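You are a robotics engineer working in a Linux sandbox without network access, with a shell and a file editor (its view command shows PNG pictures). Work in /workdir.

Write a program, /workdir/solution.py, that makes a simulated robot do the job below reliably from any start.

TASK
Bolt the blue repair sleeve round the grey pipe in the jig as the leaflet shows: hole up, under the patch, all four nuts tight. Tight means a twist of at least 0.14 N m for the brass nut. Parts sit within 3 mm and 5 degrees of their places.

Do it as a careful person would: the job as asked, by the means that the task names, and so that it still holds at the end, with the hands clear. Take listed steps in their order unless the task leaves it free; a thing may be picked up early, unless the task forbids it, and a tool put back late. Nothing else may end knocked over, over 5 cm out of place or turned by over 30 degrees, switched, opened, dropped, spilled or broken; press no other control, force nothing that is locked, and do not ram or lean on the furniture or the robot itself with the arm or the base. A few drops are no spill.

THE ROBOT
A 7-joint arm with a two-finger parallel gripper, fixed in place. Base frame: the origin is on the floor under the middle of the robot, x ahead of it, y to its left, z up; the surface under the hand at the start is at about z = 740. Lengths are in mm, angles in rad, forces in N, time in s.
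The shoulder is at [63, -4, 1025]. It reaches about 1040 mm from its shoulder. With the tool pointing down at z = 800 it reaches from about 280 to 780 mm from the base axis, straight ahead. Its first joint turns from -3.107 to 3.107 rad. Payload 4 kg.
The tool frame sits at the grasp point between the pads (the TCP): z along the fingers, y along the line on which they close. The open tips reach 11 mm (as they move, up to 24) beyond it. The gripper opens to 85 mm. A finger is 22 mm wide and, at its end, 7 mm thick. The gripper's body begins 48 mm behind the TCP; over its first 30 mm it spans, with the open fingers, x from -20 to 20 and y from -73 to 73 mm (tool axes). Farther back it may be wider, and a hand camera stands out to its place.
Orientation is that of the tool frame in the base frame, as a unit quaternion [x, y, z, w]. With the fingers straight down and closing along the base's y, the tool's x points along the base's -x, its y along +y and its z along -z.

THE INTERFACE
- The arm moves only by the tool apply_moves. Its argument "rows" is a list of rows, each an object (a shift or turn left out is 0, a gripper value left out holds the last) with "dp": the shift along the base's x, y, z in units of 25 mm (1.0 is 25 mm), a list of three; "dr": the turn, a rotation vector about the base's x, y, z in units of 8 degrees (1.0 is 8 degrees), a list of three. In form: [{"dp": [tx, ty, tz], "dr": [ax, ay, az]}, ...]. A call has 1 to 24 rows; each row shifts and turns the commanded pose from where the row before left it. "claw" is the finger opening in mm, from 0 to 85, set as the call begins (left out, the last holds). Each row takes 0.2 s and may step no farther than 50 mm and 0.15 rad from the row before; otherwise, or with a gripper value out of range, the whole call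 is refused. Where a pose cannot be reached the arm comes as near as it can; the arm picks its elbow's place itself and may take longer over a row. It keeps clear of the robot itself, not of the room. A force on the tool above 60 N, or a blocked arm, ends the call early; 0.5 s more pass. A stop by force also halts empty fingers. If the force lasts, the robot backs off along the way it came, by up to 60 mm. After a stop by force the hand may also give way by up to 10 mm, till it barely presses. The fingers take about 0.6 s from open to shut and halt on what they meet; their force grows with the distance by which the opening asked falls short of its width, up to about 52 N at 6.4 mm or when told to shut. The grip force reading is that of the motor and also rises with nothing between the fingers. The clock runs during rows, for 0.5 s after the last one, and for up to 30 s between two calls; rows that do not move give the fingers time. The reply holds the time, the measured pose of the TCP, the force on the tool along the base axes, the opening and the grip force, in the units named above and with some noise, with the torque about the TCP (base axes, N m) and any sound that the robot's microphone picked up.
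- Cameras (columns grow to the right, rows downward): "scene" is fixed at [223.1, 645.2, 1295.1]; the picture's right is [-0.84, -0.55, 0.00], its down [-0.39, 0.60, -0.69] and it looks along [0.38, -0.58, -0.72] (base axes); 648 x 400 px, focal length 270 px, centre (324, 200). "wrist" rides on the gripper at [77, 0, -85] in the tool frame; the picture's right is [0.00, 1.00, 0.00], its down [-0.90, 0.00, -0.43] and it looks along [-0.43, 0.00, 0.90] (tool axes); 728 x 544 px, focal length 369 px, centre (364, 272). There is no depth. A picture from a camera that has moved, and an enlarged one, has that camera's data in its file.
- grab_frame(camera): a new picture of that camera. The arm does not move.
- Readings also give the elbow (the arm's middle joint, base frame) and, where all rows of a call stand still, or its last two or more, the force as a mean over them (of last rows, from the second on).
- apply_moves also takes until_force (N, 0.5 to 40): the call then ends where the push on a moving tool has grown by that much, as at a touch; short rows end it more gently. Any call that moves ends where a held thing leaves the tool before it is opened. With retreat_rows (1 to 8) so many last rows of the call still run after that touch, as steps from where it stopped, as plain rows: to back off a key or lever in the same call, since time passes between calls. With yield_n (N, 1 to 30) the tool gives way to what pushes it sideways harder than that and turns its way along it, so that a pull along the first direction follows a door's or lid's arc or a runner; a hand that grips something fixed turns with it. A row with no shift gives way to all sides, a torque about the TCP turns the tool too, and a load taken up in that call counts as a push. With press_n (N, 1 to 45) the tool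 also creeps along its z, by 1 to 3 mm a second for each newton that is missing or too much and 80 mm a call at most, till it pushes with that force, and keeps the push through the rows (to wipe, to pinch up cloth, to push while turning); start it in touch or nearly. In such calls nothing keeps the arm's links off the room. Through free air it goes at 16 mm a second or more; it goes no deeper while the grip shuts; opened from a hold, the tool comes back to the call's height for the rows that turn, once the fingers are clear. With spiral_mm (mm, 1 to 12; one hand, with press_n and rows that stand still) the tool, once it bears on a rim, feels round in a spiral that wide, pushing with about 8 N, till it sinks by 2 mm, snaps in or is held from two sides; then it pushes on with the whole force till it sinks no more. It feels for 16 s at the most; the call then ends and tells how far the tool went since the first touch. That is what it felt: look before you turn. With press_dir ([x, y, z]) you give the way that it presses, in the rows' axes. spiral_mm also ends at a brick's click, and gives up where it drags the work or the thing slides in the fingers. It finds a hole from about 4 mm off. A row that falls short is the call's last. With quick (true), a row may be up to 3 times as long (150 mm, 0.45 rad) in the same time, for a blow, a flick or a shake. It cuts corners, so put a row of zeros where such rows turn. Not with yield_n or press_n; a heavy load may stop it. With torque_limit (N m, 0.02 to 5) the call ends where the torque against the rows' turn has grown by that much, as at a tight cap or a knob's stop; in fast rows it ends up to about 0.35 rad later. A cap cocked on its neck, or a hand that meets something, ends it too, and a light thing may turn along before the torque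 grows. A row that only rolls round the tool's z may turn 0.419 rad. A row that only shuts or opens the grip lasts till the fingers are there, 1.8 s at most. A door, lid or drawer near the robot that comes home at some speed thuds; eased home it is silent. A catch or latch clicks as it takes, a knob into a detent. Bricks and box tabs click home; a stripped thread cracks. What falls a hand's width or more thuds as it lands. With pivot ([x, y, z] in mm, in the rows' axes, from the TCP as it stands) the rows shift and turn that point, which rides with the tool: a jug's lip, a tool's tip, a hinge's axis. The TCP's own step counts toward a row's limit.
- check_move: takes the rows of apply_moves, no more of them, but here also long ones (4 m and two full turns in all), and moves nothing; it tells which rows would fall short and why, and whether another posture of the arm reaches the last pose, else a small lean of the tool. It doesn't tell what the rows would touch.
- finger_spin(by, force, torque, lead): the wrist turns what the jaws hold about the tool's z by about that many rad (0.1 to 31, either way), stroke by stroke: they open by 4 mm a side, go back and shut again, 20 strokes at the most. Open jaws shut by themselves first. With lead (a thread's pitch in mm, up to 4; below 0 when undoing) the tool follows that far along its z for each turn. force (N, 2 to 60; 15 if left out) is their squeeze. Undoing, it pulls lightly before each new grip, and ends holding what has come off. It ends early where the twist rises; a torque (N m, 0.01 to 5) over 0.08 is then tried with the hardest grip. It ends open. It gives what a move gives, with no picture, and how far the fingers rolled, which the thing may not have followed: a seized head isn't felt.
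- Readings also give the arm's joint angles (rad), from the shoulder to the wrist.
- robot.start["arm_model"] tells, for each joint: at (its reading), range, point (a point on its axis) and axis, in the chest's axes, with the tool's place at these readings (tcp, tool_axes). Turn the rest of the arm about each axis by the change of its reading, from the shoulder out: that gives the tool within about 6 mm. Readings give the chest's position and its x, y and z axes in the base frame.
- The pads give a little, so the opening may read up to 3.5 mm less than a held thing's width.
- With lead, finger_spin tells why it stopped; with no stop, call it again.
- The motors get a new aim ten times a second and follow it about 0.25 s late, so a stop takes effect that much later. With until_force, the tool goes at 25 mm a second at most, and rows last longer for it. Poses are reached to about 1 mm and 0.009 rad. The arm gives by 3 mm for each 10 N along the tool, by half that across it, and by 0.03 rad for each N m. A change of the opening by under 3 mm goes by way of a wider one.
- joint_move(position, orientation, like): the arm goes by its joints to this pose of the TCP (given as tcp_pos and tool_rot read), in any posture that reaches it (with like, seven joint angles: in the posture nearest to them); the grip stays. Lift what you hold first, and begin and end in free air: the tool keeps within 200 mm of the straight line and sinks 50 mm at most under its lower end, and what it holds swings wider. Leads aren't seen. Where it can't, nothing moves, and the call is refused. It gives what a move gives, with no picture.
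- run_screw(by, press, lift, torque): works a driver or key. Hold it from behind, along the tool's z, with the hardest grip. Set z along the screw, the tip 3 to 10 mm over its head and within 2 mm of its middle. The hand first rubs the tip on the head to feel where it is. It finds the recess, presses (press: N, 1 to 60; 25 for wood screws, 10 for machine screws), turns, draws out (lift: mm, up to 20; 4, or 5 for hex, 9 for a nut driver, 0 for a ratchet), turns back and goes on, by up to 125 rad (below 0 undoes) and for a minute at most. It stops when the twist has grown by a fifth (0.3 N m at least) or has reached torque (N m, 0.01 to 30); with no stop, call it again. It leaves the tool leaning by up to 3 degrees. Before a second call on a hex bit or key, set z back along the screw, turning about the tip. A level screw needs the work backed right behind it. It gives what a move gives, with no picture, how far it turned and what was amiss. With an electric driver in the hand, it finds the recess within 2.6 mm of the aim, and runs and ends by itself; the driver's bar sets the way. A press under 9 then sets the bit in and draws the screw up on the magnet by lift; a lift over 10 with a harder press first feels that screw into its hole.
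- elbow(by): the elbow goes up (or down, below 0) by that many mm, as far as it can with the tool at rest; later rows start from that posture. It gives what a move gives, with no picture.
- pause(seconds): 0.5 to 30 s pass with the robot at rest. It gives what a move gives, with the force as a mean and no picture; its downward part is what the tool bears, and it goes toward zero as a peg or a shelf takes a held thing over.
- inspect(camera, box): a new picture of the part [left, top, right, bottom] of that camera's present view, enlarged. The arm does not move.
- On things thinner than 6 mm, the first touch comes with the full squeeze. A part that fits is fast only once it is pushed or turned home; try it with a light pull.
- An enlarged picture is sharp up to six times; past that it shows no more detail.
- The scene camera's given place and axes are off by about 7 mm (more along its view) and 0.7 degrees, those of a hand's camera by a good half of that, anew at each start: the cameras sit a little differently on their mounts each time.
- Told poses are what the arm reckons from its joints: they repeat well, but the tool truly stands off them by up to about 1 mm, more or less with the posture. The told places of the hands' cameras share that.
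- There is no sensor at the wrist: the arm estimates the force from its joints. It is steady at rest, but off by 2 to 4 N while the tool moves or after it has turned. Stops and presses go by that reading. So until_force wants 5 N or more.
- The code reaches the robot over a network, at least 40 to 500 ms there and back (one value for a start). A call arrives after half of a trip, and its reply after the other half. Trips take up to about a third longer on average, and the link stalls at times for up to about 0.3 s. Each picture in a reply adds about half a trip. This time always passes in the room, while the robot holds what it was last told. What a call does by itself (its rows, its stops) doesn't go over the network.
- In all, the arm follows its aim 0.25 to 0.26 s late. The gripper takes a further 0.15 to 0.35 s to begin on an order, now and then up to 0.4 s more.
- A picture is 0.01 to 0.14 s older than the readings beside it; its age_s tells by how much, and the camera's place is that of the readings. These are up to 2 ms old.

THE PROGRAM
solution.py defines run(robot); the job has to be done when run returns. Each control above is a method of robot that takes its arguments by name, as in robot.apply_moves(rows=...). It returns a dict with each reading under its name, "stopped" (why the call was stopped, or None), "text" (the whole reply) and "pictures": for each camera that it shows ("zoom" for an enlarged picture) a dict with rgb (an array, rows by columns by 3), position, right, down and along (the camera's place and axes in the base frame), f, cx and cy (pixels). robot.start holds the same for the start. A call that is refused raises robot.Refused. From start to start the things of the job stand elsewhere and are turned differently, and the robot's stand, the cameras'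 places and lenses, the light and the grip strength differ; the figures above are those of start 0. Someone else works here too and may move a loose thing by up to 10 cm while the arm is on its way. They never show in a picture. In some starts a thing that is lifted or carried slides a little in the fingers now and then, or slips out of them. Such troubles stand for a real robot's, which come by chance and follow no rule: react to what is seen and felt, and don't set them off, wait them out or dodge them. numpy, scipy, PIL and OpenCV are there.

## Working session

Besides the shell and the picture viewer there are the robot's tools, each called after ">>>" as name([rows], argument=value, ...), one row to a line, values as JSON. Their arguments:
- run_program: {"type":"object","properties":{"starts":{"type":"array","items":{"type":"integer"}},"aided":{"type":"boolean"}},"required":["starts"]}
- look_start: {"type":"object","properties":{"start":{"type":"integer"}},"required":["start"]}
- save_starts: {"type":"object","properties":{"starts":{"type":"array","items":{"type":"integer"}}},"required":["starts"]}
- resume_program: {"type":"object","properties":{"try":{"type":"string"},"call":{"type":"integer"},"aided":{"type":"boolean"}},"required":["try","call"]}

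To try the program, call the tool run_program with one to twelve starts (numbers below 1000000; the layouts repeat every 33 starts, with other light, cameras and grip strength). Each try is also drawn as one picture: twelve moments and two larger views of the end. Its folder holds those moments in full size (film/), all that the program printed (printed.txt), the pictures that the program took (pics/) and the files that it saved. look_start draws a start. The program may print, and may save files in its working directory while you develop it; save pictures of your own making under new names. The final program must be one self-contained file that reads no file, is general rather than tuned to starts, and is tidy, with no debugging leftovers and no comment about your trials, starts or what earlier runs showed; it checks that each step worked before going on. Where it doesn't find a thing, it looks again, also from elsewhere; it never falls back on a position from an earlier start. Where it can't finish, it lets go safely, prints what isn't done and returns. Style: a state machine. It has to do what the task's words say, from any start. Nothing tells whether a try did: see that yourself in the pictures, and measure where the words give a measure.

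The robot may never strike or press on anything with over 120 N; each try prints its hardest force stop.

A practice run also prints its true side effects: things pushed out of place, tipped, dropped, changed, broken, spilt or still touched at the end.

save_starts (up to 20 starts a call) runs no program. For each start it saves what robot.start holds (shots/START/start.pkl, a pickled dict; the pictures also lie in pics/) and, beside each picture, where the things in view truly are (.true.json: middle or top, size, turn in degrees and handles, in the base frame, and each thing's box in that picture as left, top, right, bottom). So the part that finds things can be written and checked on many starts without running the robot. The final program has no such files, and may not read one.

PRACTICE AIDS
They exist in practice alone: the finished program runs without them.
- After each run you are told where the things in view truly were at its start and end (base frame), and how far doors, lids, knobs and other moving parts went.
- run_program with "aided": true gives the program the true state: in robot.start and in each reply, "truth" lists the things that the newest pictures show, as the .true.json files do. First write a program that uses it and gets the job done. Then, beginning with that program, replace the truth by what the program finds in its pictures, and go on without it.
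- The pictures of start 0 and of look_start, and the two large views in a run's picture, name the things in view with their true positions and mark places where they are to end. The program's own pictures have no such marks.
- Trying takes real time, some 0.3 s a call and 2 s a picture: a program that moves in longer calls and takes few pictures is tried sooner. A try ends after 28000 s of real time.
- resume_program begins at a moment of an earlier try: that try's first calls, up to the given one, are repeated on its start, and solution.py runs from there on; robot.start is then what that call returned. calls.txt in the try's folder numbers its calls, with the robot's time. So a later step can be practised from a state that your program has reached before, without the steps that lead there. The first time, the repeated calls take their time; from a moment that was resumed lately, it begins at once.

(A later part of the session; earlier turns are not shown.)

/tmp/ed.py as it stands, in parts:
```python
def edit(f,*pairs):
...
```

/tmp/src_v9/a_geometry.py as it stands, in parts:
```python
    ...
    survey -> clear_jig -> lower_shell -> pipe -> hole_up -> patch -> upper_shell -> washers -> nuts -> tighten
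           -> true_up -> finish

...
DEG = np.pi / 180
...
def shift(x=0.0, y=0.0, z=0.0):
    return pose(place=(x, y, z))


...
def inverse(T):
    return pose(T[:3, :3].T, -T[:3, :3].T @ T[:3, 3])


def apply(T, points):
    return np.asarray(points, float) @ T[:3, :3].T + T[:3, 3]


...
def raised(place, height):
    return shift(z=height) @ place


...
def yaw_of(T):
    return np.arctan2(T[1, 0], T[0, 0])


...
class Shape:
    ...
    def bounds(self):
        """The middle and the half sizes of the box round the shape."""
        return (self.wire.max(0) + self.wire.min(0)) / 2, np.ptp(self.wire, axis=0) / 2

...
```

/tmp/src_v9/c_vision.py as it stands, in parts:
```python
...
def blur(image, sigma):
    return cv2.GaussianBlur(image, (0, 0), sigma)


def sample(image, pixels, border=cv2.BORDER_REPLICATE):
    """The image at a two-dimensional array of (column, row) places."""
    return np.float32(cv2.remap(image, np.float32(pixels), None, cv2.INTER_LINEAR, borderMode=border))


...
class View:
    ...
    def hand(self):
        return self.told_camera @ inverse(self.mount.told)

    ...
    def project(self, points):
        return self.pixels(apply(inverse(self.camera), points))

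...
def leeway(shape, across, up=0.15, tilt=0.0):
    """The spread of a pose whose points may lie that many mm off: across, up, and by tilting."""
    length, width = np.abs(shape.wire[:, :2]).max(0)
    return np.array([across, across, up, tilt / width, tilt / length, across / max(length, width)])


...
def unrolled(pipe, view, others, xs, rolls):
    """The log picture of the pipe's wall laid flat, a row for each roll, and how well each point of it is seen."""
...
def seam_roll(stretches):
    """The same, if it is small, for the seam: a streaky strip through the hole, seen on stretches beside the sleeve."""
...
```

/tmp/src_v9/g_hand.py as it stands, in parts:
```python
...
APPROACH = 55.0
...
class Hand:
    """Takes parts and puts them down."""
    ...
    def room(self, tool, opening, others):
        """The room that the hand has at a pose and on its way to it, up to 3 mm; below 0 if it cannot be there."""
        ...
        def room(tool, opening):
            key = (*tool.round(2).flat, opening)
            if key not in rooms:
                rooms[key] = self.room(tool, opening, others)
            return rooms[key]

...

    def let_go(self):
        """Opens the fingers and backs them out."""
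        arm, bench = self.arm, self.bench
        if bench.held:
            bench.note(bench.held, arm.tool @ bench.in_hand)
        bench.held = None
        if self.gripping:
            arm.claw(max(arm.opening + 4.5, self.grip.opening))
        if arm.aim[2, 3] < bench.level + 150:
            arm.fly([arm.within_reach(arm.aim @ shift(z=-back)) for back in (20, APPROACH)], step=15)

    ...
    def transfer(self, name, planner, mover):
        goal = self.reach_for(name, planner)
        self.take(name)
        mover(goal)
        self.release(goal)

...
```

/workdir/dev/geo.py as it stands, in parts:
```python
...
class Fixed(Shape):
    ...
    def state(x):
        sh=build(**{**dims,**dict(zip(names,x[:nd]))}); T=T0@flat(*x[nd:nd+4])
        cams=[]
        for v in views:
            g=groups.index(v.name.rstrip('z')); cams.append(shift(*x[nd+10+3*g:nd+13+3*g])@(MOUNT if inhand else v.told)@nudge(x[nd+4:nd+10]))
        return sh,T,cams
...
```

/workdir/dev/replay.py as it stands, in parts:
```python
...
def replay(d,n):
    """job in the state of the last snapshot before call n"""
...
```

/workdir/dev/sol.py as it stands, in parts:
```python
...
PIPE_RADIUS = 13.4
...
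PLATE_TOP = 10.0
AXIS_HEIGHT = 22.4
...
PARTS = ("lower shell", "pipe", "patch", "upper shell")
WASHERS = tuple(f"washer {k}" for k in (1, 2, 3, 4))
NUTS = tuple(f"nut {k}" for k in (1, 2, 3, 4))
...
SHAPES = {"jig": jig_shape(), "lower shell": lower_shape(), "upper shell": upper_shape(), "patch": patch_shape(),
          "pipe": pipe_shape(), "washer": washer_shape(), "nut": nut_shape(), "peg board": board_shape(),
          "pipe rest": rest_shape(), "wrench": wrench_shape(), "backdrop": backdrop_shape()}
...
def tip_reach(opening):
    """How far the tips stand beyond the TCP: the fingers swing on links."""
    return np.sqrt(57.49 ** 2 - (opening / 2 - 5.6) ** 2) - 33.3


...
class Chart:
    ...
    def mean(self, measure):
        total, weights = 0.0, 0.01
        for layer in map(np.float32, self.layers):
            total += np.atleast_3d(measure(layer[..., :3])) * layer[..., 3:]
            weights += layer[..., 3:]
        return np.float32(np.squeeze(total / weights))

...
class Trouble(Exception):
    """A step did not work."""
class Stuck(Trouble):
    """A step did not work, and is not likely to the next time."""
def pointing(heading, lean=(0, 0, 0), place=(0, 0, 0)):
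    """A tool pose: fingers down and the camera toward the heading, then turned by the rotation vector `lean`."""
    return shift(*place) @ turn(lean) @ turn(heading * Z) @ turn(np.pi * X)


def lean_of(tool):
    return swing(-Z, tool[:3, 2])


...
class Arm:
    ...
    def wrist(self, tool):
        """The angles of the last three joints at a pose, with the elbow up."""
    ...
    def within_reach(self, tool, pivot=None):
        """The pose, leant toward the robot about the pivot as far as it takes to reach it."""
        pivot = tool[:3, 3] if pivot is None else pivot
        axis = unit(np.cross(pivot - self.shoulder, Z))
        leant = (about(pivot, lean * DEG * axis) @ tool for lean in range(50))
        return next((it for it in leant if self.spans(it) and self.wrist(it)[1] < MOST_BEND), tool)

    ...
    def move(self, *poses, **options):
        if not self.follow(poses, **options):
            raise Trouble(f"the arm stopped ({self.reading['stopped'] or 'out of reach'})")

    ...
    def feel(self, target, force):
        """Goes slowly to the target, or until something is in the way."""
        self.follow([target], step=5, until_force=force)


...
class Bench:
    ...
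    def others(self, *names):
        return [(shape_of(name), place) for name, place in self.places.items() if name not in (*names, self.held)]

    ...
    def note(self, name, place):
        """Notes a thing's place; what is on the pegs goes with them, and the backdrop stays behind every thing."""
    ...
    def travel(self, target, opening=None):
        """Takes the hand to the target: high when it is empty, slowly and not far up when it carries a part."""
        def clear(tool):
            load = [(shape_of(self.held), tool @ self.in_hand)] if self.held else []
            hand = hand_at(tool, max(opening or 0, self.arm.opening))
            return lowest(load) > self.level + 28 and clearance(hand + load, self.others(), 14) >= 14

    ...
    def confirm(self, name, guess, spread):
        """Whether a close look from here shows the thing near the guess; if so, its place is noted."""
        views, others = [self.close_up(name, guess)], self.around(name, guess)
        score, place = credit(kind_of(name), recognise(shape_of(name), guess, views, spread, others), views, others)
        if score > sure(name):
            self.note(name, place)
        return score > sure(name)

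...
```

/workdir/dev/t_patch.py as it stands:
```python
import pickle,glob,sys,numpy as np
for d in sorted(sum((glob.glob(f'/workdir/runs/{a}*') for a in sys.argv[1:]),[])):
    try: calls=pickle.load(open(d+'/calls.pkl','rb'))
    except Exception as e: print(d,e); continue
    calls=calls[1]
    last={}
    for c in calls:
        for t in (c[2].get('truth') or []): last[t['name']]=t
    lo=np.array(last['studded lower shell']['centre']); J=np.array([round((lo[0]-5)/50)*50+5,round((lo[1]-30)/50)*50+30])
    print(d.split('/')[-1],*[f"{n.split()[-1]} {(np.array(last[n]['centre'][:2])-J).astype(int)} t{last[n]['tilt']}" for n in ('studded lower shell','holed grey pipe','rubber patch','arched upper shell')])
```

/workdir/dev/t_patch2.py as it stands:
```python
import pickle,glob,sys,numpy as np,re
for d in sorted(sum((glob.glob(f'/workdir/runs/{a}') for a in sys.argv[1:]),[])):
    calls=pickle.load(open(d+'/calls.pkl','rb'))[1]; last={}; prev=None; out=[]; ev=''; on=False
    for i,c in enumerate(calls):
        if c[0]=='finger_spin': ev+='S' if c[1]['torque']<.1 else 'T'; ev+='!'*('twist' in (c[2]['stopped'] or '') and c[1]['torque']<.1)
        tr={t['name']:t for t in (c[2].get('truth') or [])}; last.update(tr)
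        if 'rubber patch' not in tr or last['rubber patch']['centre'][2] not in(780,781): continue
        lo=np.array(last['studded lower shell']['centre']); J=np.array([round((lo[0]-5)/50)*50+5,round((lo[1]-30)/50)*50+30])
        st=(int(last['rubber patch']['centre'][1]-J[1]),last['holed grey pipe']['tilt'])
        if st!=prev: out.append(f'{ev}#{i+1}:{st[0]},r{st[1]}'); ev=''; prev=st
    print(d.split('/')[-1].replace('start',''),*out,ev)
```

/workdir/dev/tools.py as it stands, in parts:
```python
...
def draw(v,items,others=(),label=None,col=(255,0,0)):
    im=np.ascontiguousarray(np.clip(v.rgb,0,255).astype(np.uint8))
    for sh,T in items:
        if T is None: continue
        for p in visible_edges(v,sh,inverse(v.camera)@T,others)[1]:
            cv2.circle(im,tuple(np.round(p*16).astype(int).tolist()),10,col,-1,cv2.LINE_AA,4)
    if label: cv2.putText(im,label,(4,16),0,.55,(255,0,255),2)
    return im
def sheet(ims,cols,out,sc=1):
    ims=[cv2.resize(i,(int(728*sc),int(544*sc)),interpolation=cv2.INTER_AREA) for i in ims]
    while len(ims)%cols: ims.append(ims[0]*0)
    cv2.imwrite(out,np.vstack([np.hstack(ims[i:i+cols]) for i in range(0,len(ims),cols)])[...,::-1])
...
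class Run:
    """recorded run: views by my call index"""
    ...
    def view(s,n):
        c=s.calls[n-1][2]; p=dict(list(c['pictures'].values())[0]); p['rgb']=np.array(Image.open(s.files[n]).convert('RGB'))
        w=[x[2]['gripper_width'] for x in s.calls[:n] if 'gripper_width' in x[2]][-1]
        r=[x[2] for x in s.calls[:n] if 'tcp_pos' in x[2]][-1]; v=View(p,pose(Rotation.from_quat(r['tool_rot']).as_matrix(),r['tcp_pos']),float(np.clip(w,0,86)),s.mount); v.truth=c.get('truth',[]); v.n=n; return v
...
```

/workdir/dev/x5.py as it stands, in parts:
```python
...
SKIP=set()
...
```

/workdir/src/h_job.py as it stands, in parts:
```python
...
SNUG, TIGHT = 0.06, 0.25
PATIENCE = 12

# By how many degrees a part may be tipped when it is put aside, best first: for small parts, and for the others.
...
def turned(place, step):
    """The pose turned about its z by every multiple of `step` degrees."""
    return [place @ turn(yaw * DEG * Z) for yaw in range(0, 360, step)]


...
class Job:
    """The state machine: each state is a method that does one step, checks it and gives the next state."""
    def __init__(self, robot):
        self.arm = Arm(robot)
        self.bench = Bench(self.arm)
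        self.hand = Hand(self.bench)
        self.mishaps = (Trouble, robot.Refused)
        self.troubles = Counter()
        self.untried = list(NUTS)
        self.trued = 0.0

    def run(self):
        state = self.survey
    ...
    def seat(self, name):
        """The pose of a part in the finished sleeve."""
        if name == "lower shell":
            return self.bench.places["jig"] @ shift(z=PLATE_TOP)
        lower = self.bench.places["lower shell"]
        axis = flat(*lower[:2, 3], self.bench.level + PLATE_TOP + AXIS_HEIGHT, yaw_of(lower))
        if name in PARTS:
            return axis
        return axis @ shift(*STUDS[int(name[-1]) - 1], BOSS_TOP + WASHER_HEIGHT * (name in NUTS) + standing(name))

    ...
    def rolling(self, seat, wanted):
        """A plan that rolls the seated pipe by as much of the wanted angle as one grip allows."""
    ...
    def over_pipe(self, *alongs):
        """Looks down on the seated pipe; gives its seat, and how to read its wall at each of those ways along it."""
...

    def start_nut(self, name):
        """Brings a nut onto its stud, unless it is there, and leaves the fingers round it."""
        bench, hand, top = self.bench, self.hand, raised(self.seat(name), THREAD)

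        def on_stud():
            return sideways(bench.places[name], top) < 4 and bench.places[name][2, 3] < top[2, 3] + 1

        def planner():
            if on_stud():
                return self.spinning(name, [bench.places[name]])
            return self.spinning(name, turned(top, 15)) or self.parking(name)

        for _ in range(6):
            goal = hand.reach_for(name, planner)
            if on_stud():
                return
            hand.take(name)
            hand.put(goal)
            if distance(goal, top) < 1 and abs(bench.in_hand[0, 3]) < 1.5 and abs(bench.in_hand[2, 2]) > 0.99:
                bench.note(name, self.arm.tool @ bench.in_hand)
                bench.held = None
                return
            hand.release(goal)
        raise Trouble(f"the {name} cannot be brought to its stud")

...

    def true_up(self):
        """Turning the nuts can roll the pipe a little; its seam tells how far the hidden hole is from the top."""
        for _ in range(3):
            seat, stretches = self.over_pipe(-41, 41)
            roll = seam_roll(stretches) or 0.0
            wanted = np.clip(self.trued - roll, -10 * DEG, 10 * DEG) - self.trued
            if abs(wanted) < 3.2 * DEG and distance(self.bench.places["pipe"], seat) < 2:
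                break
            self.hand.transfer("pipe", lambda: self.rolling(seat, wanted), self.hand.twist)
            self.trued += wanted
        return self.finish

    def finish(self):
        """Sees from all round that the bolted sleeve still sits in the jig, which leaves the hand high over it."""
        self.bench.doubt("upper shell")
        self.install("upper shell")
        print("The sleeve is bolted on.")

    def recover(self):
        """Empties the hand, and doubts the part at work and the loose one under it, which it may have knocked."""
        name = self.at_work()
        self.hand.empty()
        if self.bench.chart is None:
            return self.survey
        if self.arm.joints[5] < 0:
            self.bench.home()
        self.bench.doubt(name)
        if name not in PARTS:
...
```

```bash
cd /workdir/dev && python3 - <<'E'
from tools import *
ims=[]
for d in ('021_start125','021_start62','021_start59'):
    r=Run(d); ns=r.idx[-8:-2]; print(d,ns)
    for n in (ns[0],ns[1],ns[2]): 
        v=r.view(n); ims.append(draw(v,[],label=f'{d} {n}'))
sheet(ims,3,'/workdir/pics/m.png',0.62)
E
sed -n 1,135p ../src/b_parts.py
```

```text
021_start125 [389, 390, 391, 393, 395, 397]
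021_start62 [352, 353, 354, 356, 358, 360]
021_start59 [394, 395, 396, 398, 400, 402]


# ---------------------------------------------------------------- the things of the job
# x runs along the pipe (or the long side), z up from the underside; lengths in mm.

PIPE_RADIUS = 13.4
RING_RADIUS = 8.6
PLATE_TOP = 10.0
AXIS_HEIGHT = 22.4
STUD_TOP = 52.4
BOSS_TOP = 20.0
WASHER_HEIGHT = 3.0
NUT_HEIGHT = 10.0
PEG_SHOULDER = 25.6
REST_HEIGHT = 8.5 + PIPE_RADIUS * np.sqrt(2)
STUDS = [(17.0, 30.5), (-17.0, -30.5), (-17.0, 30.5), (17.0, -30.5)]
PEGS = (-60.0, -20.0, 20.0, 60.0)
SIDES = (-1, 1)
PARTS = ("lower shell", "pipe", "patch", "upper shell")
WASHERS = tuple(f"washer {k}" for k in (1, 2, 3, 4))
NUTS = tuple(f"nut {k}" for k in (1, 2, 3, 4))


def add_vee(shape, xs, foot, notch):
    for side in SIDES:
        shape.prism([(0, foot), (side * 22, foot), (side * 22, notch + 15), (side * 15, notch + 15), (0, notch)],
                    0, *xs, 0.5)


def jig_shape():
    shape = Shape(3.5)
    shape.box((-117.4, 117.4), (-49.6, 49.6), (0, PLATE_TOP), 0.4)
    for s in SIDES:
        shape.box((s * 102.5, s * 113.6), (-21.8, 21.8), (PLATE_TOP, 33.6), 0.3)
        add_vee(shape, (s * 80, s * 96), PLATE_TOP, 12.7)
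        rail = [(0, PLATE_TOP), (6.1, PLATE_TOP), (6.1, 17), (2, 17), (0, 14.5)]
        shape.prism([(s * (22.5 + out), z) for out, z in rail], 0, -29.5, 29.5)
        shape.prism([(z, s * (30.5 + out)) for out, z in rail], 1, -21.5, 21.5)
        for t in SIDES:
            shape.arc((s * 100, t * 38, 11), 2, 3.45)
    return shape


def add_stud(shape, centre):
    shape.rod(centre, 2, 22.1, STUD_TOP - 2, 3.96, 0.7)
    shape.rod(centre, 2, STUD_TOP - 2, STUD_TOP, 3.0, 0)
    shape.arc((*centre, STUD_TOP), 2, 3.0)
    return shape


def lower_shape():
    shape = Shape(2.0)
    shape.box((-29.8, 29.8), (-22, 22), (0, 4), 0.3)
    shape.vault(AXIS_HEIGHT, PIPE_RADIUS, 21, 29.6, np.pi + 0.05, 2 * np.pi - 0.05)
    for s in SIDES:
        shape.box((-29.7, 29.7), (s * 16.5, s * 41.2), (14.5, 22.1), 0.5)
        shape.box((-29.8, 29.8), (s * 17, s * 22), (0, 14.5), 0)
        shape.line((-29.5, s * PIPE_RADIUS, 22.1), (29.5, s * PIPE_RADIUS, 22.1), 0.5)
        for radius in (PIPE_RADIUS, 16.5):
            shape.arc((s * 29.6, 0, AXIS_HEIGHT), 0, radius, np.pi + 0.1, 2 * np.pi - 0.1, 0.5)
    for stud in STUDS:
        add_stud(shape, stud)
    return shape


def upper_shape():
    shape = Shape(2.0)
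    shape.vault(0, 16.5, 21, 30, 0.1, np.pi - 0.1)
    shape.outline((0, 0), 0, -30, 30, 21, above=8)
    for s in SIDES:
        shape.box((-30, 30), (s * 19.4, s * 41.5), (0, 8.1), 0.5)
        shape.arc((s * 30, 0, 0.1), 0, 16.5, 0.1, np.pi - 0.1)
        shape.arc((s * 30, 0, 0.1), 0, 21, 0.4, np.pi - 0.4)
    for stud in STUDS:
        shape.rod(stud, 2, 8.1, BOSS_TOP, 9.9, 0.5)
        shape.arc((*stud, BOSS_TOP), 2, 9.75, weight=0.7)
        shape.arc((*stud, BOSS_TOP), 2, 4.7, weight=1.5)
    return shape


def patch_shape():
    """Its origin lies on the axis of its curve, a little under its long edges."""
    shape = Shape(2.0, relief=0.25)
    rim = 0.112
    shape.vault(0, PIPE_RADIUS, 16.45, 28, rim, np.pi - rim)
    shape.outline((0, 0), 0, -28, 28, 16.45, above=2.5)
    for s in SIDES:
        shape.line((-28, s * 16.35, 1.85), (28, s * 16.35, 1.85))
        shape.arc((s * 28, 0, 0), 0, 16.45, rim, np.pi - rim)
        shape.arc((s * 28, 0, 0), 0, 13.5, rim, np.pi - rim, 0.4)
    return shape


def pipe_shape():
    """Its origin is its middle, and its z points up wherever the hole is."""
    shape = Shape(2.5)
    shape.rod((0, 0), 0, -100, 100, PIPE_RADIUS, 0.6)
    for s in SIDES:
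        shape.arc((s * 100, 0, 0), 0, PIPE_RADIUS, weight=1.5)
        shape.arc((s * 100, 0, 0), 0, 10.6)
    return shape


def washer_shape():
    """Its origin is its middle."""
    shape = Shape(1.0)
    shape.rod((0, 0), 2, -WASHER_HEIGHT / 2, WASHER_HEIGHT / 2, 9.35, 0)
    for s, radius in product(SIDES, (4.6, 9.35)):
        shape.arc((0, 0, s * WASHER_HEIGHT / 2), 2, radius)
    return shape


def nut_shape():
    """Its origin is its middle, and two of its flats face along y."""
    shape = Shape(0.8)
    a = np.arange(6) * np.pi / 3
    shape.prism(7.52 * np.c_[np.cos(a), np.sin(a)], 2, -NUT_HEIGHT / 2, NUT_HEIGHT / 2)
    for s in SIDES:
        shape.arc((0, 0, s * NUT_HEIGHT / 2), 2, 4.25, weight=1.5)
    return shape


def board_shape():
    shape = Shape(3.5)
    shape.box((-81.8, 81.8), (-37.8, 37.8), (0, 13.8))
    for x in PEGS:
        for s in SIDES:
            shape.rod((x, s * 20), 2, 13.8, PEG_SHOULDER, 5.7, 0)
            shape.arc((x, s * 20, 29), 2, 4.0, weight=0.3)
    return shape


def rest_shape():
    shape = Shape(3.0)
    shape.box((-70, 70), (-19.5, 19.5), (0, 7.5))
```

View /workdir/pics/m.png

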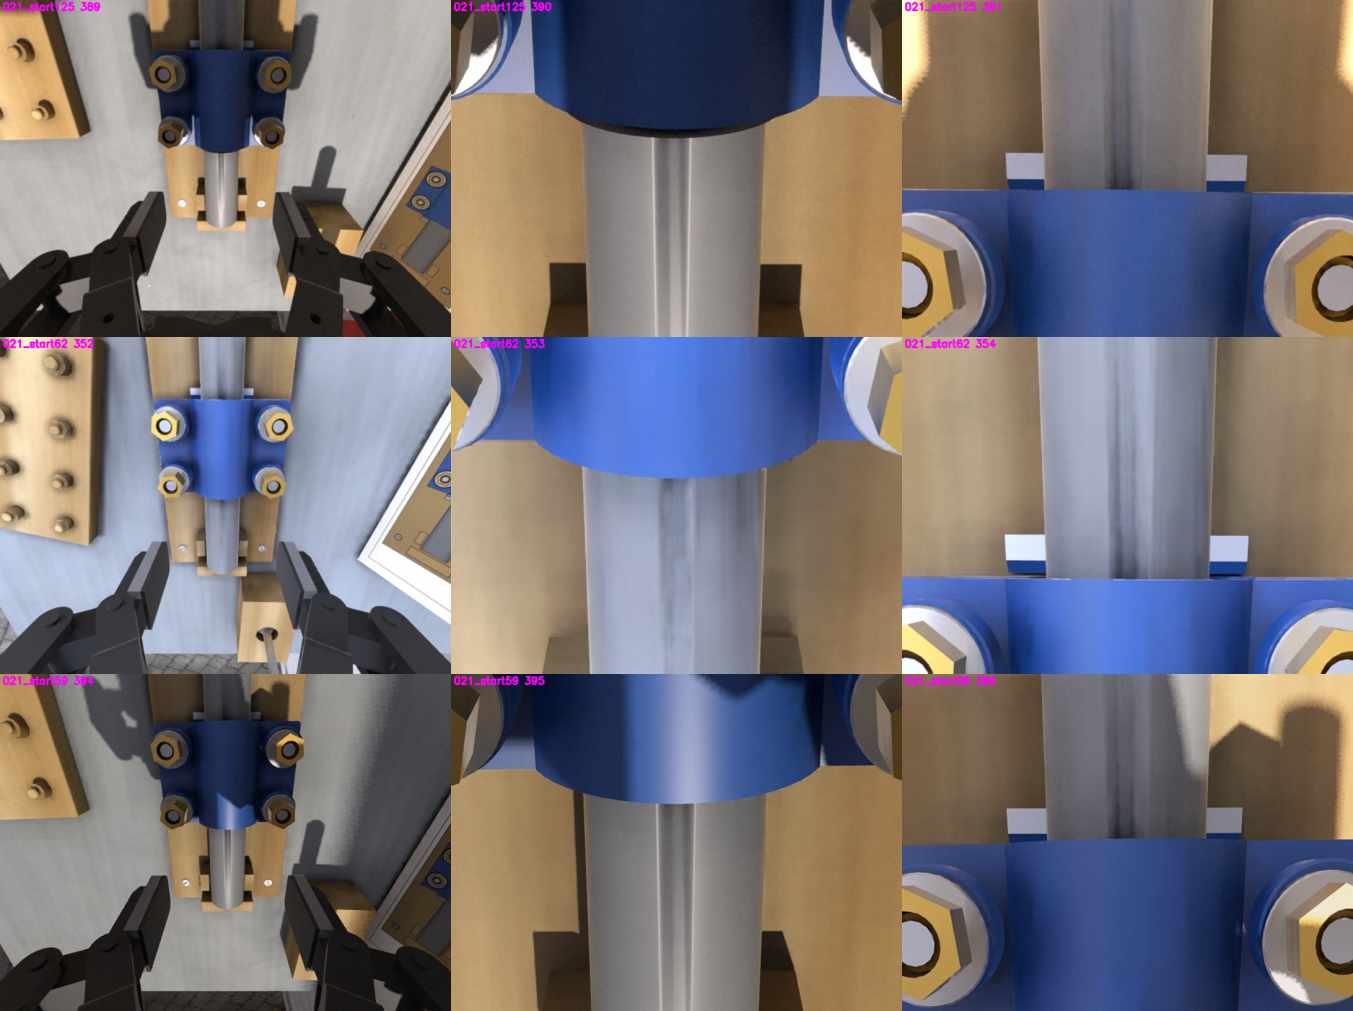

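```bash
cd /workdir/dev; cat hooks2.py | sed -n 1,84p | cut -c1-210; export OMP_NUM_THREADS=1; python3 - <<'E'
from tools import *
rows=[]
for d in sorted(glob.glob('/workdir/runs/021*')+glob.glob('/workdir/runs/019*')):
    r=Run(d); pl=r.state['notes'][-1][2]['places']; jig=pl['jig']; lo=pl['lower shell']; Jy=round((jig[1,3]-30)/50)*50+30
    fs=[(ns[-1],T) for ns,name,T,sc in r.state['fits'] if name=='pipe' and abs(T[1,3]-jig[1,3])<5 and abs(T[0,3]-jig[0,3])<3]
    o=[]
    for n,T in fs[-4:]:
        t=[t for t in r.calls[n-1][2]['truth'] if t['name']=='holed grey pipe'][0]; o+=[T[1,3]-jig[1,3],t['centre'][1]-Jy]
    rows.append([lo[1,3]-jig[1,3]]+o)
rows=np.array(rows); print(rows.round(1)); e=rows[:,1::2]-rows[:,2::2]; print(e.mean(0),e.std(0))
E
```

```text
# ---- tracing of the real program (dev only); goes after hooks.py
STATE={'fits':[],'notes':[]}
JOB=[None]
def _wrap(cls,name,post=None,pre=None):
    f=getattr(cls,name) if cls else globals()[name]
    def g(*a,**k):
        if pre: pre(*a,**k)
        t=time.process_time(); o=f(*a,**k)
        if post: post(o,time.process_time()-t,*a,**k)
        return o
    g.__name__=name
    if cls: setattr(cls,name,g)
    else: globals()[name]=g
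def ps(T): return f'[{T[0,3]:.1f} {T[1,3]:.1f} {T[2,3]:.1f}] yaw {yaw_of(T)/DEG:.1f} tilt {angle_between(T[:3,2],Z)/DEG:.1f}'
TN={'studded lower shell':'lower shell','arched upper shell':'upper shell','rubber patch':'patch','holed grey pipe':'pipe','peg board':'peg board','pipe rest':'pipe rest','wrench block':'wrench','thick washer':
def tru(name,T,truth=None):
    c=[t for t in (JOB[0].arm.robot.truth if truth is None else truth) if TN.get(t['name'])==kind_of(name)]
    if not c: return ''
    t=min(c,key=lambda t:np.linalg.norm(T[:2,3]-t['centre'][:2])); return f"truth {t['centre']} {t['yaw']:.0f} tilt {t['tilt']} d={np.linalg.norm(T[:2,3]-t['centre'][:2]):.1f}"
def _init(o,t,s,r): JOB[0]=s
_wrap(Job,'__init__',_init)
def _look(o,t,s,*a,**k): o.n=s.robot.n; o.truth=s.robot.truth; STATE['last']=o.n
_wrap(Arm,'look',_look)
def _rec(o,t,shape,guess,views,*a,**k): STATE['rec']=(o,[v.n for v in views]); STATE['scores'].append(o[0]); STATE.setdefault('recs',[]).append(STATE['rec'])
STATE['scores']=[]
_wrap(None,'recognise',_rec); _wrap(None,'locate',_rec)
def _conf(tag):
    def f(o,t,s,name,guess,*a,**k):
        (sc,T),ns=max(STATE['recs'],key=lambda r:r[0][0]); ns=STATE['recs'][0][1]; T=s.places[name] if o else T; STATE['fits'].append((ns,name,T,sc))
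        log(f'{tag} {name} {o} {sc:.2f} {ps(T)} off {(T-guess)[:3,3]} {tru(name,T)} #{ns[-1]} {t:.1f}s')
    return f
_wrap(Bench,'confirm',_conf('CONFIRM'),lambda *a,**k:STATE.update(recs=[])); _wrap(Bench,'examine',_conf('EXAMINE'),lambda *a,**k:STATE.update(recs=[]))
_ch=Hand.check_hold
def _check(h):
    s=h.bench; H=s.in_hand; t=time.process_time(); STATE['scores']=[]
    try: o=_ch(h)
    except Trouble:
        (sc,T),ns=STATE['rec']; STATE['fits'].append((ns,s.held,T,sc)); log(f'HOLD-FAIL {s.held} {np.array(STATE["scores"])} {tru(s.held,T)} #{ns[-1]}'); raise
    (sc,T),ns=STATE['rec']; STATE['fits'].append((ns,s.held,o,sc))
    log(f'HOLD {s.held} {np.array(STATE["scores"])} moved {(s.in_hand-H)[:3,3]} {turn_between(H,s.in_hand)/DEG} {ps(o)} {tru(s.held,o)} #{ns[-1]} {time.process_time()-t:.1f}s'); return o
Hand.check_hold=_check
def _gen(n):
    f=globals()[n]
    def g(*a,**k):
        for o in f(*a,**k): STATE['det'].append(round(float(o[0]),2)); yield o
    globals()[n]=g
_gen('detect_large'); _gen('detect_fallen')
def _det(o,t,s,name,views,*a,**k):
    truth=[x for v in views for x in v.truth]
    log(f'DETECT {name} {sorted(STATE["det"])[::-1][:4]} '+(f'{ps(o[0])} {tru(name,o[0],truth)}' if o else 'NONE')+f' {t:.1f}s')
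_wrap(Bench,'detect',_det,lambda *a,**k:STATE.update(det=[]))
def _cal(o,t,jig,views,*a):
    e=inverse(views[0].mount.told)@views[0].mount.pose; log(f'CAL {ps(o)} {agreement(SHAPES["jig"],[o],views)[0]:.2f} mount {e[:3,3]} {turn_between(np.eye(4),e)/DEG} {t:.1f}s')
_wrap(None,'calibrate',_cal)
def _plan(o,t,s,name,*a,**k):
    log(f'PLAN {name} {t:.1f}s '+('NONE' if o is None else f'hold {o[0].hold[:3,3]} z {o[0].hold[:3,2]} w {o[0].width} op {o[0].opening} cost {o[0].cost:.0f} goal {ps(o[1])}'))
_wrap(Hand,'plan',_plan)
_wrap(None,'hole_roll',lambda o,t,pipe,*a:log('ROLL',None if o is None else round(o/DEG,1),tru('pipe',pipe)))
_wrap(None,'seam_roll',lambda o,t,st:log('SEAM',None if o is None else round(o/DEG,1),tru('pipe',st[0][0]),'#%d'%STATE['last']))
_wrap(Job,'screw',lambda o,t,s,name,tq:log('SCREWED',name,tq))
_wrap(None,'fit',lambda o,t,*a,**k:STATE.update(fit=o))
def _stud(o,t,s,goal):
    sc,T=STATE['fit']; STATE['fits'].append(([STATE['last']],'stud',T,sc))
    lo=[x for x in s.arm.robot.truth if x['name']=='studded lower shell']; tr=''
    if lo:
        P=apply(flat(*lo[0]['centre'],lo[0]['yaw']*DEG),[(*q,0) for q in STUDS])[:,:2]-o[:2,3]; tr=P[np.linalg.norm(P,axis=1).argmin()]
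    log(f'STUD {sc:.2f} shift {(T-goal)[:2,3]} truth-found {tr} #{STATE["last"]}')
_wrap(Bench,'onto_stud',_stud)
_wrap(Arm,'register',lambda o,t,s,v:log('REGISTER bias',s.bias,'told',(s.mount.told-NOMINAL_MOUNT)[:3,3]))
def _snap(s,tag):
    b=s.bench; STATE['notes'].append((tag,s.arm.robot.n,dict(places=dict(b.places),pegged=dict(b.pegged),missing=dict(b.missing),level=b.level),dict(aim=s.arm.aim,bias=s.arm.bias,told=s.arm.mount.told),list(s.u
    STATE.update(told=s.arm.mount.told,mount=s.arm.mount.pose,cast=s.arm.mount.cast,places=b.places,level=b.level); pickle.dump({**STATE,'rec':None},open('state.pkl','wb'))
    if b.chart is not None and not os.path.exists('chart.pkl'): pickle.dump(b.chart.__dict__,open('chart.pkl','wb'))
import os
for _n in ('survey','clear_jig','lower_shell','pipe','hole_up','patch','upper_shell','washers','nuts','true_up','tighten','finish','recover','give_up'):
    if hasattr(Job,_n): _wrap(Job,_n,pre=lambda s,_n=_n:(log('=====',_n,s.arm.reading['clock'],'#%d'%s.arm.robot.n),_snap(s,_n)))
_ti=Trouble.__init__
def _tr(s,m): _ti(s,m); log('TROUBLE',m)
Trouble.__init__=_tr
_run2=run
def run(robot):
    import resource
    _run2(robot); j=JOB[0]; _snap(j,'end'); log('END',j.left(),'cpu',round(time.process_time()),'MB',resource.getrusage(0).ru_maxrss//1024)
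[[ 0.5  1.   0.   0.9  0.   0.2  0.   0.5  0. ]
 [ 0.1 -0.3 -1.  -0.5 -1.   0.1 -1.   0.2 -1. ]
 [ 0.   3.1  2.   3.7  2.  -0.3 -2.  -0.5 -2. ]
 [-0.3 -0.9 -1.  -0.9 -1.   0.   0.   0.2  0. ]
 [-0.6 -0.1  0.  -0.4  0.  -0.5 -1.  -0.9 -1. ]
 [-0.2  1.   0.   1.1  0.  -1.  -2.  -0.7 -2. ]
 [ 0.2  0.2 -1.  -0.2 -1.   0.7  0.   1.2  0. ]
 [-0.   1.4  1.   1.8  1.  -0.   0.   0.2  0. ]
 [-0.4 -0.7 -1.  -0.6 -1.   0.  -1.   0.  -1. ]
 [ 0.8 -1.4 -2.  -1.6 -2.   1.4  1.   1.7  1. ]
 [-0.4 -1.  -1.  -1.  -1.  -0.4 -1.  -0.4 -1. ]
 [ 0.2 -1.3 -2.  -1.2 -2.  -0.1  0.   0.2  0. ]
 [-0.8  0.7  0.   0.6  0.  -1.1 -2.  -1.1 -2. ]
 [ 0.1 -0.7 -1.  -0.8 -1.   0.2 -1.  -0.1 -1. ]
 [ 0.1  0.9  1.   1.5  1.   0.3  0.   0.3  0. ]
 [-0.3  0.1 -1.   0.  -1.   0.1  0.   0.1  0. ]
 [ 0.2 -0.5 -1.  -0.4 -1.   0.8  0.   0.8  0. ]
 [ 0.4 -0.3 -1.  -0.6 -1.  -0.4 -1.  -0.1 -1. ]
 [ 0.1  0.3 -1.   0.2 -1.  -0.  -1.  -0.4 -1. ]
 [ 0.2 -1.1 -2.  -1.  -2.  -0.3 -1.  -0.4 -1. ]]
[0.62 0.63 0.65 0.69] [0.43 0.46 0.46 0.42]
```

```bash
cd /workdir/dev && python3 - <<'E'
from ed import edit
s=open('/workdir/src/c_vision.py').read()
s+='''

def patch_end(mouth, view):
    """How far along the mouth's x the black patch covers the grey pipe; the blue sleeve is as dark in red light."""
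    xs = np.arange(23, 45, 0.1)
    log, _ = unrolled(mouth, view, [], xs, np.arange(-20, 21, 2) * DEG)
    return xs[np.median(np.gradient(blur(log[..., 0], 2), axis=1), axis=0).argmax()]
'''
open('/workdir/src/c_vision.py','w').write(s)
edit('g_hand.py','''    def let_go(self):''','''    def tuck(self, mouth):
        """Feels for the pipe with the shut fingers, and goes along just over it to push the patch into the sleeve."""
        arm, spot = self.arm, apply(mouth, (52, 0, PIPE_RADIUS))
        tools = [pointing(yaw_of(mouth) + flip, place=spot) @ shift(z=-tip_reach(0)) for flip in (0, np.pi)]
        tool = arm.within_reach(min(tools, key=lambda tool: abs(arm.roll(tool))), spot)
        self.bench.travel(arm.within_reach(tool @ shift(z=-APPROACH)), 0)
        arm.feel(tool @ shift(z=4), 6)
        over = raised(arm.tool, 1.2)
        arm.move(over)
        arm.feel(shift(*-13 * mouth[:3, 0]) @ over, 8)
        arm.move(raised(over, 2))
        self.let_go()

    def let_go(self):''')
edit('h_job.py','''        self.trued = 0.0
''','''        self.trued = 0.0
        self.tucks = 0
''','''        if name == "lower shell":
            return self.bench.places["jig"] @ shift(z=PLATE_TOP)
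''','''        if name in ("lower shell", "pipe", "patch"):
            return self.bench.places["jig"] @ shift(z=PLATE_TOP + AXIS_HEIGHT * (name != "lower shell"))
''','''        if name in PARTS:
            return axis
''','''        if name == "upper shell":
            return axis
''','''    def start_nut(self, name):''','''    def into_mouth(self, mouth):
        """Looks into the end of the sleeve at the mouth's x; gives how far the patch and the pipe are off that way."""
        arm, bench = self.arm, self.bench
        bench.travel(arm.within_reach(mouth @ pointing(0, place=(53, 0, 75))), 60)
        if not bench.confirm("pipe", mouth, leeway(SHAPES["pipe"], 3)):
            raise Trouble("the pipe is not in its seat")
        view = arm.look(apply(mouth, [(33, 0, PIPE_RADIUS)]))
        return patch_end(mouth, view) - SHAPES["patch"].bounds[1][0], (inverse(mouth) @ bench.places["pipe"])[0, 3]

    def start_nut(self, name):''',('    def true_up(self):','    def finish(self):'),'''    def true_up(self):
        """Turning the nuts can roll the pipe a little; its seam tells how far the hidden hole is from the top."""
        for _ in range(4):
            seat, stretches = self.over_pipe(-41, 41)
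            roll = seam_roll(stretches) or 0.0
            wanted = np.clip(self.trued - roll, -MOST_TRUED, MOST_TRUED) - self.trued
            if abs(wanted) < 3.2 * DEG and abs((inverse(seat) @ self.bench.places["pipe"])[0, 3]) < 1.2:
                break
            self.hand.transfer("pipe", lambda: self.rolling(seat, wanted), self.hand.twist)
            self.trued += wanted
        return self.centre_patch

    def centre_patch(self):
        """It can also shift the patch along the pipe; then the patch is drawn out with the pipe and pushed back."""
        mouths = sorted(turned(self.seat("pipe"), 180), key=lambda mouth: -mouth[:3, 0] @ self.arm.aim[:3, 0])
        patch, pipe, mouth = max(((*self.into_mouth(mouth), mouth) for mouth in mouths), key=score_of)
        if patch < 2.2 and patch - pipe < 1.8:
            return self.finish
        if self.tucks == 3:
            raise Stuck("the patch does not come to the middle")
        self.tucks, self.trued = self.tucks + 1, 0.0
        self.bench.note("pipe", mouth @ shift(pipe))
        self.hand.transfer("pipe", lambda: self.rolling(mouth @ shift(1.5), 0), self.hand.twist)
        self.hand.tuck(mouth)
        return self.true_up

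''','''PATIENCE = 12
''','''MOST_TRUED = 18 * DEG
PATIENCE = 12
''')
edit('a_geometry.py','-> true_up -> finish','-> true_up <-> centre_patch -> finish')
E
cat > s18.py <<'E'

SCEN='''
DROPS={};FALSE={};OFFC={}
OFF=[0.0]
_seat=Job.seat
Job.seat=lambda s,n: _seat(s,n)@shift(OFF[0]) if n=='patch' else _seat(s,n)
_pa=Job.patch
def patch(s):
    rng=np.random.default_rng(int(abs(s.arm.robot.start['pictures']['scene']['position'][0])*10)); OFF[0]=float(rng.choice([-1,1])*rng.uniform(1.5,6)); log('INJECT patch off',OFF[0]); return _pa(s)
Job.patch=patch
def washers(s):
    for n in WASHERS+NUTS: SKIP.add(n)
    s.untried.clear(); return s.true_up
Job.washers=washers
_im=Job.into_mouth
def into_mouth(s,mouth):
    o=_im(s,mouth); tr={t['name']:t for t in s.arm.robot.truth}; Jy=round((mouth[1,3]-30)/50)*50+30
    log('MOUTH',int(np.sign(mouth[1,0])),np.round(o,1),'truth',[(n[-5:],float((tr[n]['centre'][1]-Jy)*np.sign(mouth[1,0])),tr[n]['tilt']) for n in ('rubber patch','holed grey pipe','arched upper shell') if n in tr],'#%d'%s.arm.robot.n); return o
Job.into_mouth=into_mouth
_tuck=Hand.tuck
def tuck(s,mouth): log('TUCK'); _tuck(s,mouth); s.arm.look(); log('TUCKED',[(t['name'][-5:],t['centre'],t['tilt']) for t in s.arm.robot.truth if t['name'] in('rubber patch','holed grey pipe','arched upper shell')])
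Hand.tuck=tuck
'''
E
cd .. && ./build.sh dev/hooks.py dev/layouts.py dev/s18.py dev/x5.py dev/hooks2.py && awk 'length>120' src/*.py; grep -n "def blur" -A3 src/c_vision.py; grep -n "def sight" -A16 src/*.py; grep -n "def bounds" -A5 src/*.py; cd dev; export OMP_NUM_THREADS=1; python3 - <<'E'
from replay import *
for d in ('021_start125','021_start61','021_start55'):
    r,job,b=replay(d,10000); arm=job.arm
    for mouth in turned(job.seat('pipe'),180):
        look=arm.within_reach(mouth @ pointing(0, place=(53, 0, 75))); spot=apply(mouth,(52,0,PIPE_RADIUS))
        tools = [pointing(yaw_of(mouth) + flip, place=spot) @ shift(z=-tip_reach(0)) for flip in (0, np.pi)]
        tool = arm.within_reach(min(tools, key=lambda tool: abs(arm.roll(tool))), spot)
        b.note('pipe',mouth); p=job.rolling(mouth@shift(1.5),0)
        print(d,np.array(arm.wrist(look))/DEG,np.linalg.norm(lean_of(look))/DEG,np.linalg.norm(lean_of(tool))/DEG,[round(job.hand.room(shift(*-k*mouth[:3,0])@raised(tool,1.2),0,b.others('pipe','patch','upper shell')),1) for k in (0,13)],p and p[0].hold[:3,3],
          [round(patch_end(mouth,r.view(n)),1) for n in r.idx[-5:-2]])
E
```

```text
9:def blur(image, sigma):
10-    return cv2.GaussianBlur(image, (0, 0), sigma)
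11-
12-
src/a_geometry.py:194:    def sight(self, eye, points):
src/a_geometry.py-195-        """For each point, the share of the way from the eye that is free of the shape: below 1 if it is hidden."""
src/a_geometry.py-196-        free = np.ones(len(points))
src/a_geometry.py-197-        rays = points - eye
src/a_geometry.py-198-        for normals, offsets in self.solids:
src/a_geometry.py-199-            rate = rays @ normals.T + 1e-9
src/a_geometry.py-200-            t = (offsets - 0.3 - normals @ eye) / rate
src/a_geometry.py-201-            enter = np.where(rate < 0, t, 0).max(1, initial=0)
src/a_geometry.py-202-            free = np.minimum(free, np.where(enter < np.where(rate > 0, t, 1).min(1, initial=1), enter, 1))
src/a_geometry.py-203-        return free
src/a_geometry.py-204-
src/a_geometry.py-205-    def gap(self, points):
src/a_geometry.py-206-        """How far each point is outside the shape, at the least; below zero inside it."""
src/a_geometry.py-207-        return np.min([(points @ normals.T - offsets).max(1) for normals, offsets in self.solids], axis=0)
src/a_geometry.py-208-
src/a_geometry.py-209-    @cached_property
src/a_geometry.py-210-    def bounds(self):
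--
src/a_geometry.py:229:def sight(eye, points, things):
src/a_geometry.py-230-    """For each point, the share of the way from the eye that is free of all in a list of (shape, pose)."""
src/a_geometry.py-231-    return np.min([shape.sight(apply(inverse(place), eye), apply(inverse(place), points))
src/a_geometry.py-232-                   for shape, place in things], axis=0)
src/a_geometry.py-233-
src/a_geometry.py-234-
src/a_geometry.py-235-def lowest(things):
src/a_geometry.py-236-    return min((apply(place, shape.wire)[:, 2].min() for shape, place in things), default=np.inf)
src/a_geometry.py-237-
src/a_geometry.py-238-
src/a_geometry.py-239-def clearance(movers, others, limit):
src/a_geometry.py-240-    """The least gap between two lists of (shape, pose), or the limit if that is less."""
src/a_geometry.py-241-    least = limit
src/a_geometry.py-242-    for (shape, place), (other, there) in product(movers, others):
src/a_geometry.py-243-        into = inverse(there) @ place
src/a_geometry.py-244-        least = min(least, other.nearest(shape, into, limit), shape.nearest(other, inverse(into), limit))
src/a_geometry.py-245-        if least < 0:
src/a_geometry.py:210:    def bounds(self):
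src/a_geometry.py-211-        """The middle and the half sizes of the box round the shape."""
src/a_geometry.py-212-        return (self.wire.max(0) + self.wire.min(0)) / 2, np.ptp(self.wire, axis=0) / 2
src/a_geometry.py-213-
src/a_geometry.py-214-    @cached_property
src/a_geometry.py-215-    def sketch(self):Traceback (most recent call last):
  File "<stdin>", line 10, in <module>
  File "/workdir/dev/sol.py", line 1082, in patch_end
    log, _ = unrolled(mouth, view, [], xs, np.arange(-20, 21, 2) * DEG)
             ~~~~~~~~^^^^^^^^^^^^^^^^^^^^^^^^^^^^^^^^^^^^^^^^^^^^^^^^^^
  File "/workdir/dev/sol.py", line 1047, in unrolled
    return sample(view.log, pixels), weight * (sight(eye, points.mean(1), others) == 1)[:, None]
                                               ~~~~~^^^^^^^^^^^^^^^^^^^^^^^^^^^^^
  File "/workdir/dev/sol.py", line 231, in sight
    return np.min([shape.sight(apply(inverse(place), eye), apply(inverse(place), points))
           ~~~~~~^^^^^^^^^^^^^^^^^^^^^^^^^^^^^^^^^^^^^^^^^^^^^^^^^^^^^^^^^^^^^^^^^^^^^^^^
                   for shape, place in things], axis=0)
                   ^^^^^^^^^^^^^^^^^^^^^^^^^^^^^^^^^^^^
    return _wrapreduction(a, np.minimum, 'min', axis, None, out,
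                          keepdims=keepdims, initial=initial, where=where)
    return ufunc.reduce(obj, axis, dtype, out, **passkwargs)
           ~~~~~~~~~~~~^^^^^^^^^^^^^^^^^^^^^^^^^^^^^^^^^^^^^
ValueError: zero-size array to reduction operation minimum which has no identity
```

```bash
cd /workdir/dev && python3 - <<'E'
from ed import edit
edit('c_vision.py',('    xs = np.arange(23, 45, 0.1)',None),'''    x, y = np.meshgrid(np.arange(23, 45, 0.1), np.arange(-4.5, 5, 0.5))
    log = sample(view.log, view.project(apply(mouth, np.dstack([x, y, np.sqrt(PIPE_RADIUS ** 2 - y ** 2)]))))
    return x[0, np.median(np.gradient(blur(log[..., 0], 2), axis=1), axis=0).argmax()]
''')
E
cd .. && ./build.sh dev/hooks.py dev/layouts.py dev/s18.py dev/x5.py dev/hooks2.py && awk 'length>120' src/*.py; cd dev; export OMP_NUM_THREADS=1; python3 - <<'E'
from replay import *
for d in ('021_start125','021_start61','021_start55'):
    r,job,b=replay(d,10000); arm=job.arm
    for mouth in turned(job.seat('pipe'),180):
        look=arm.within_reach(mouth @ pointing(0, place=(53, 0, 75))); spot=apply(mouth,(52,0,PIPE_RADIUS))
        tools = [pointing(yaw_of(mouth) + flip, place=spot) @ shift(z=-tip_reach(0)) for flip in (0, np.pi)]
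        tool = arm.within_reach(min(tools, key=lambda tool: abs(arm.roll(tool))), spot)
        b.note('pipe',mouth); p=job.rolling(mouth@shift(1.5),0)
        print(d,np.array(arm.wrist(look))/DEG,round(np.linalg.norm(lean_of(look))/DEG),round(np.linalg.norm(lean_of(tool))/DEG),[round(float(job.hand.room(shift(*-k*mouth[:3,0])@raised(tool,1.2),0,b.others('pipe','patch','upper shell'))),1) for k in (0,13)],p and p[0].hold[:3,3],
          [round(float(patch_end(mouth,r.view(n))),1) for n in r.idx[-5:-2]])
E
```

```text
021_start125 [-0.   81.58 59.17] 7 5 [3.0, 3.0] [-53.     0.    18.66] [32.8, 32.6, 32.9]
021_start125 [  -0.     84.54 -113.37] 0 0 [3.0, 3.0] [53.   -0.   18.66] [34.2, 34.1, 33.6]
021_start61 [-0.   59.03 60.18] 0 0 [3.0, 3.0] [53.   -0.   18.66] [33.8, 33.8, 33.7]
021_start61 [  -0.     53.39 -109.75] 0 0 [3.0, 3.0] [-53.     0.    18.66] [32.9, 31.7, 29.2]
021_start55 [ 0.   82.48 51.38] 0 0 [3.0, 3.0] [53.   -0.   18.66] [34.3, 34.1, 34.0]
021_start55 [   0.     68.79 -121.12] 0 0 [3.0, 3.0] [-53.     0.    18.66] [31.5, 31.5, 28.9]
```

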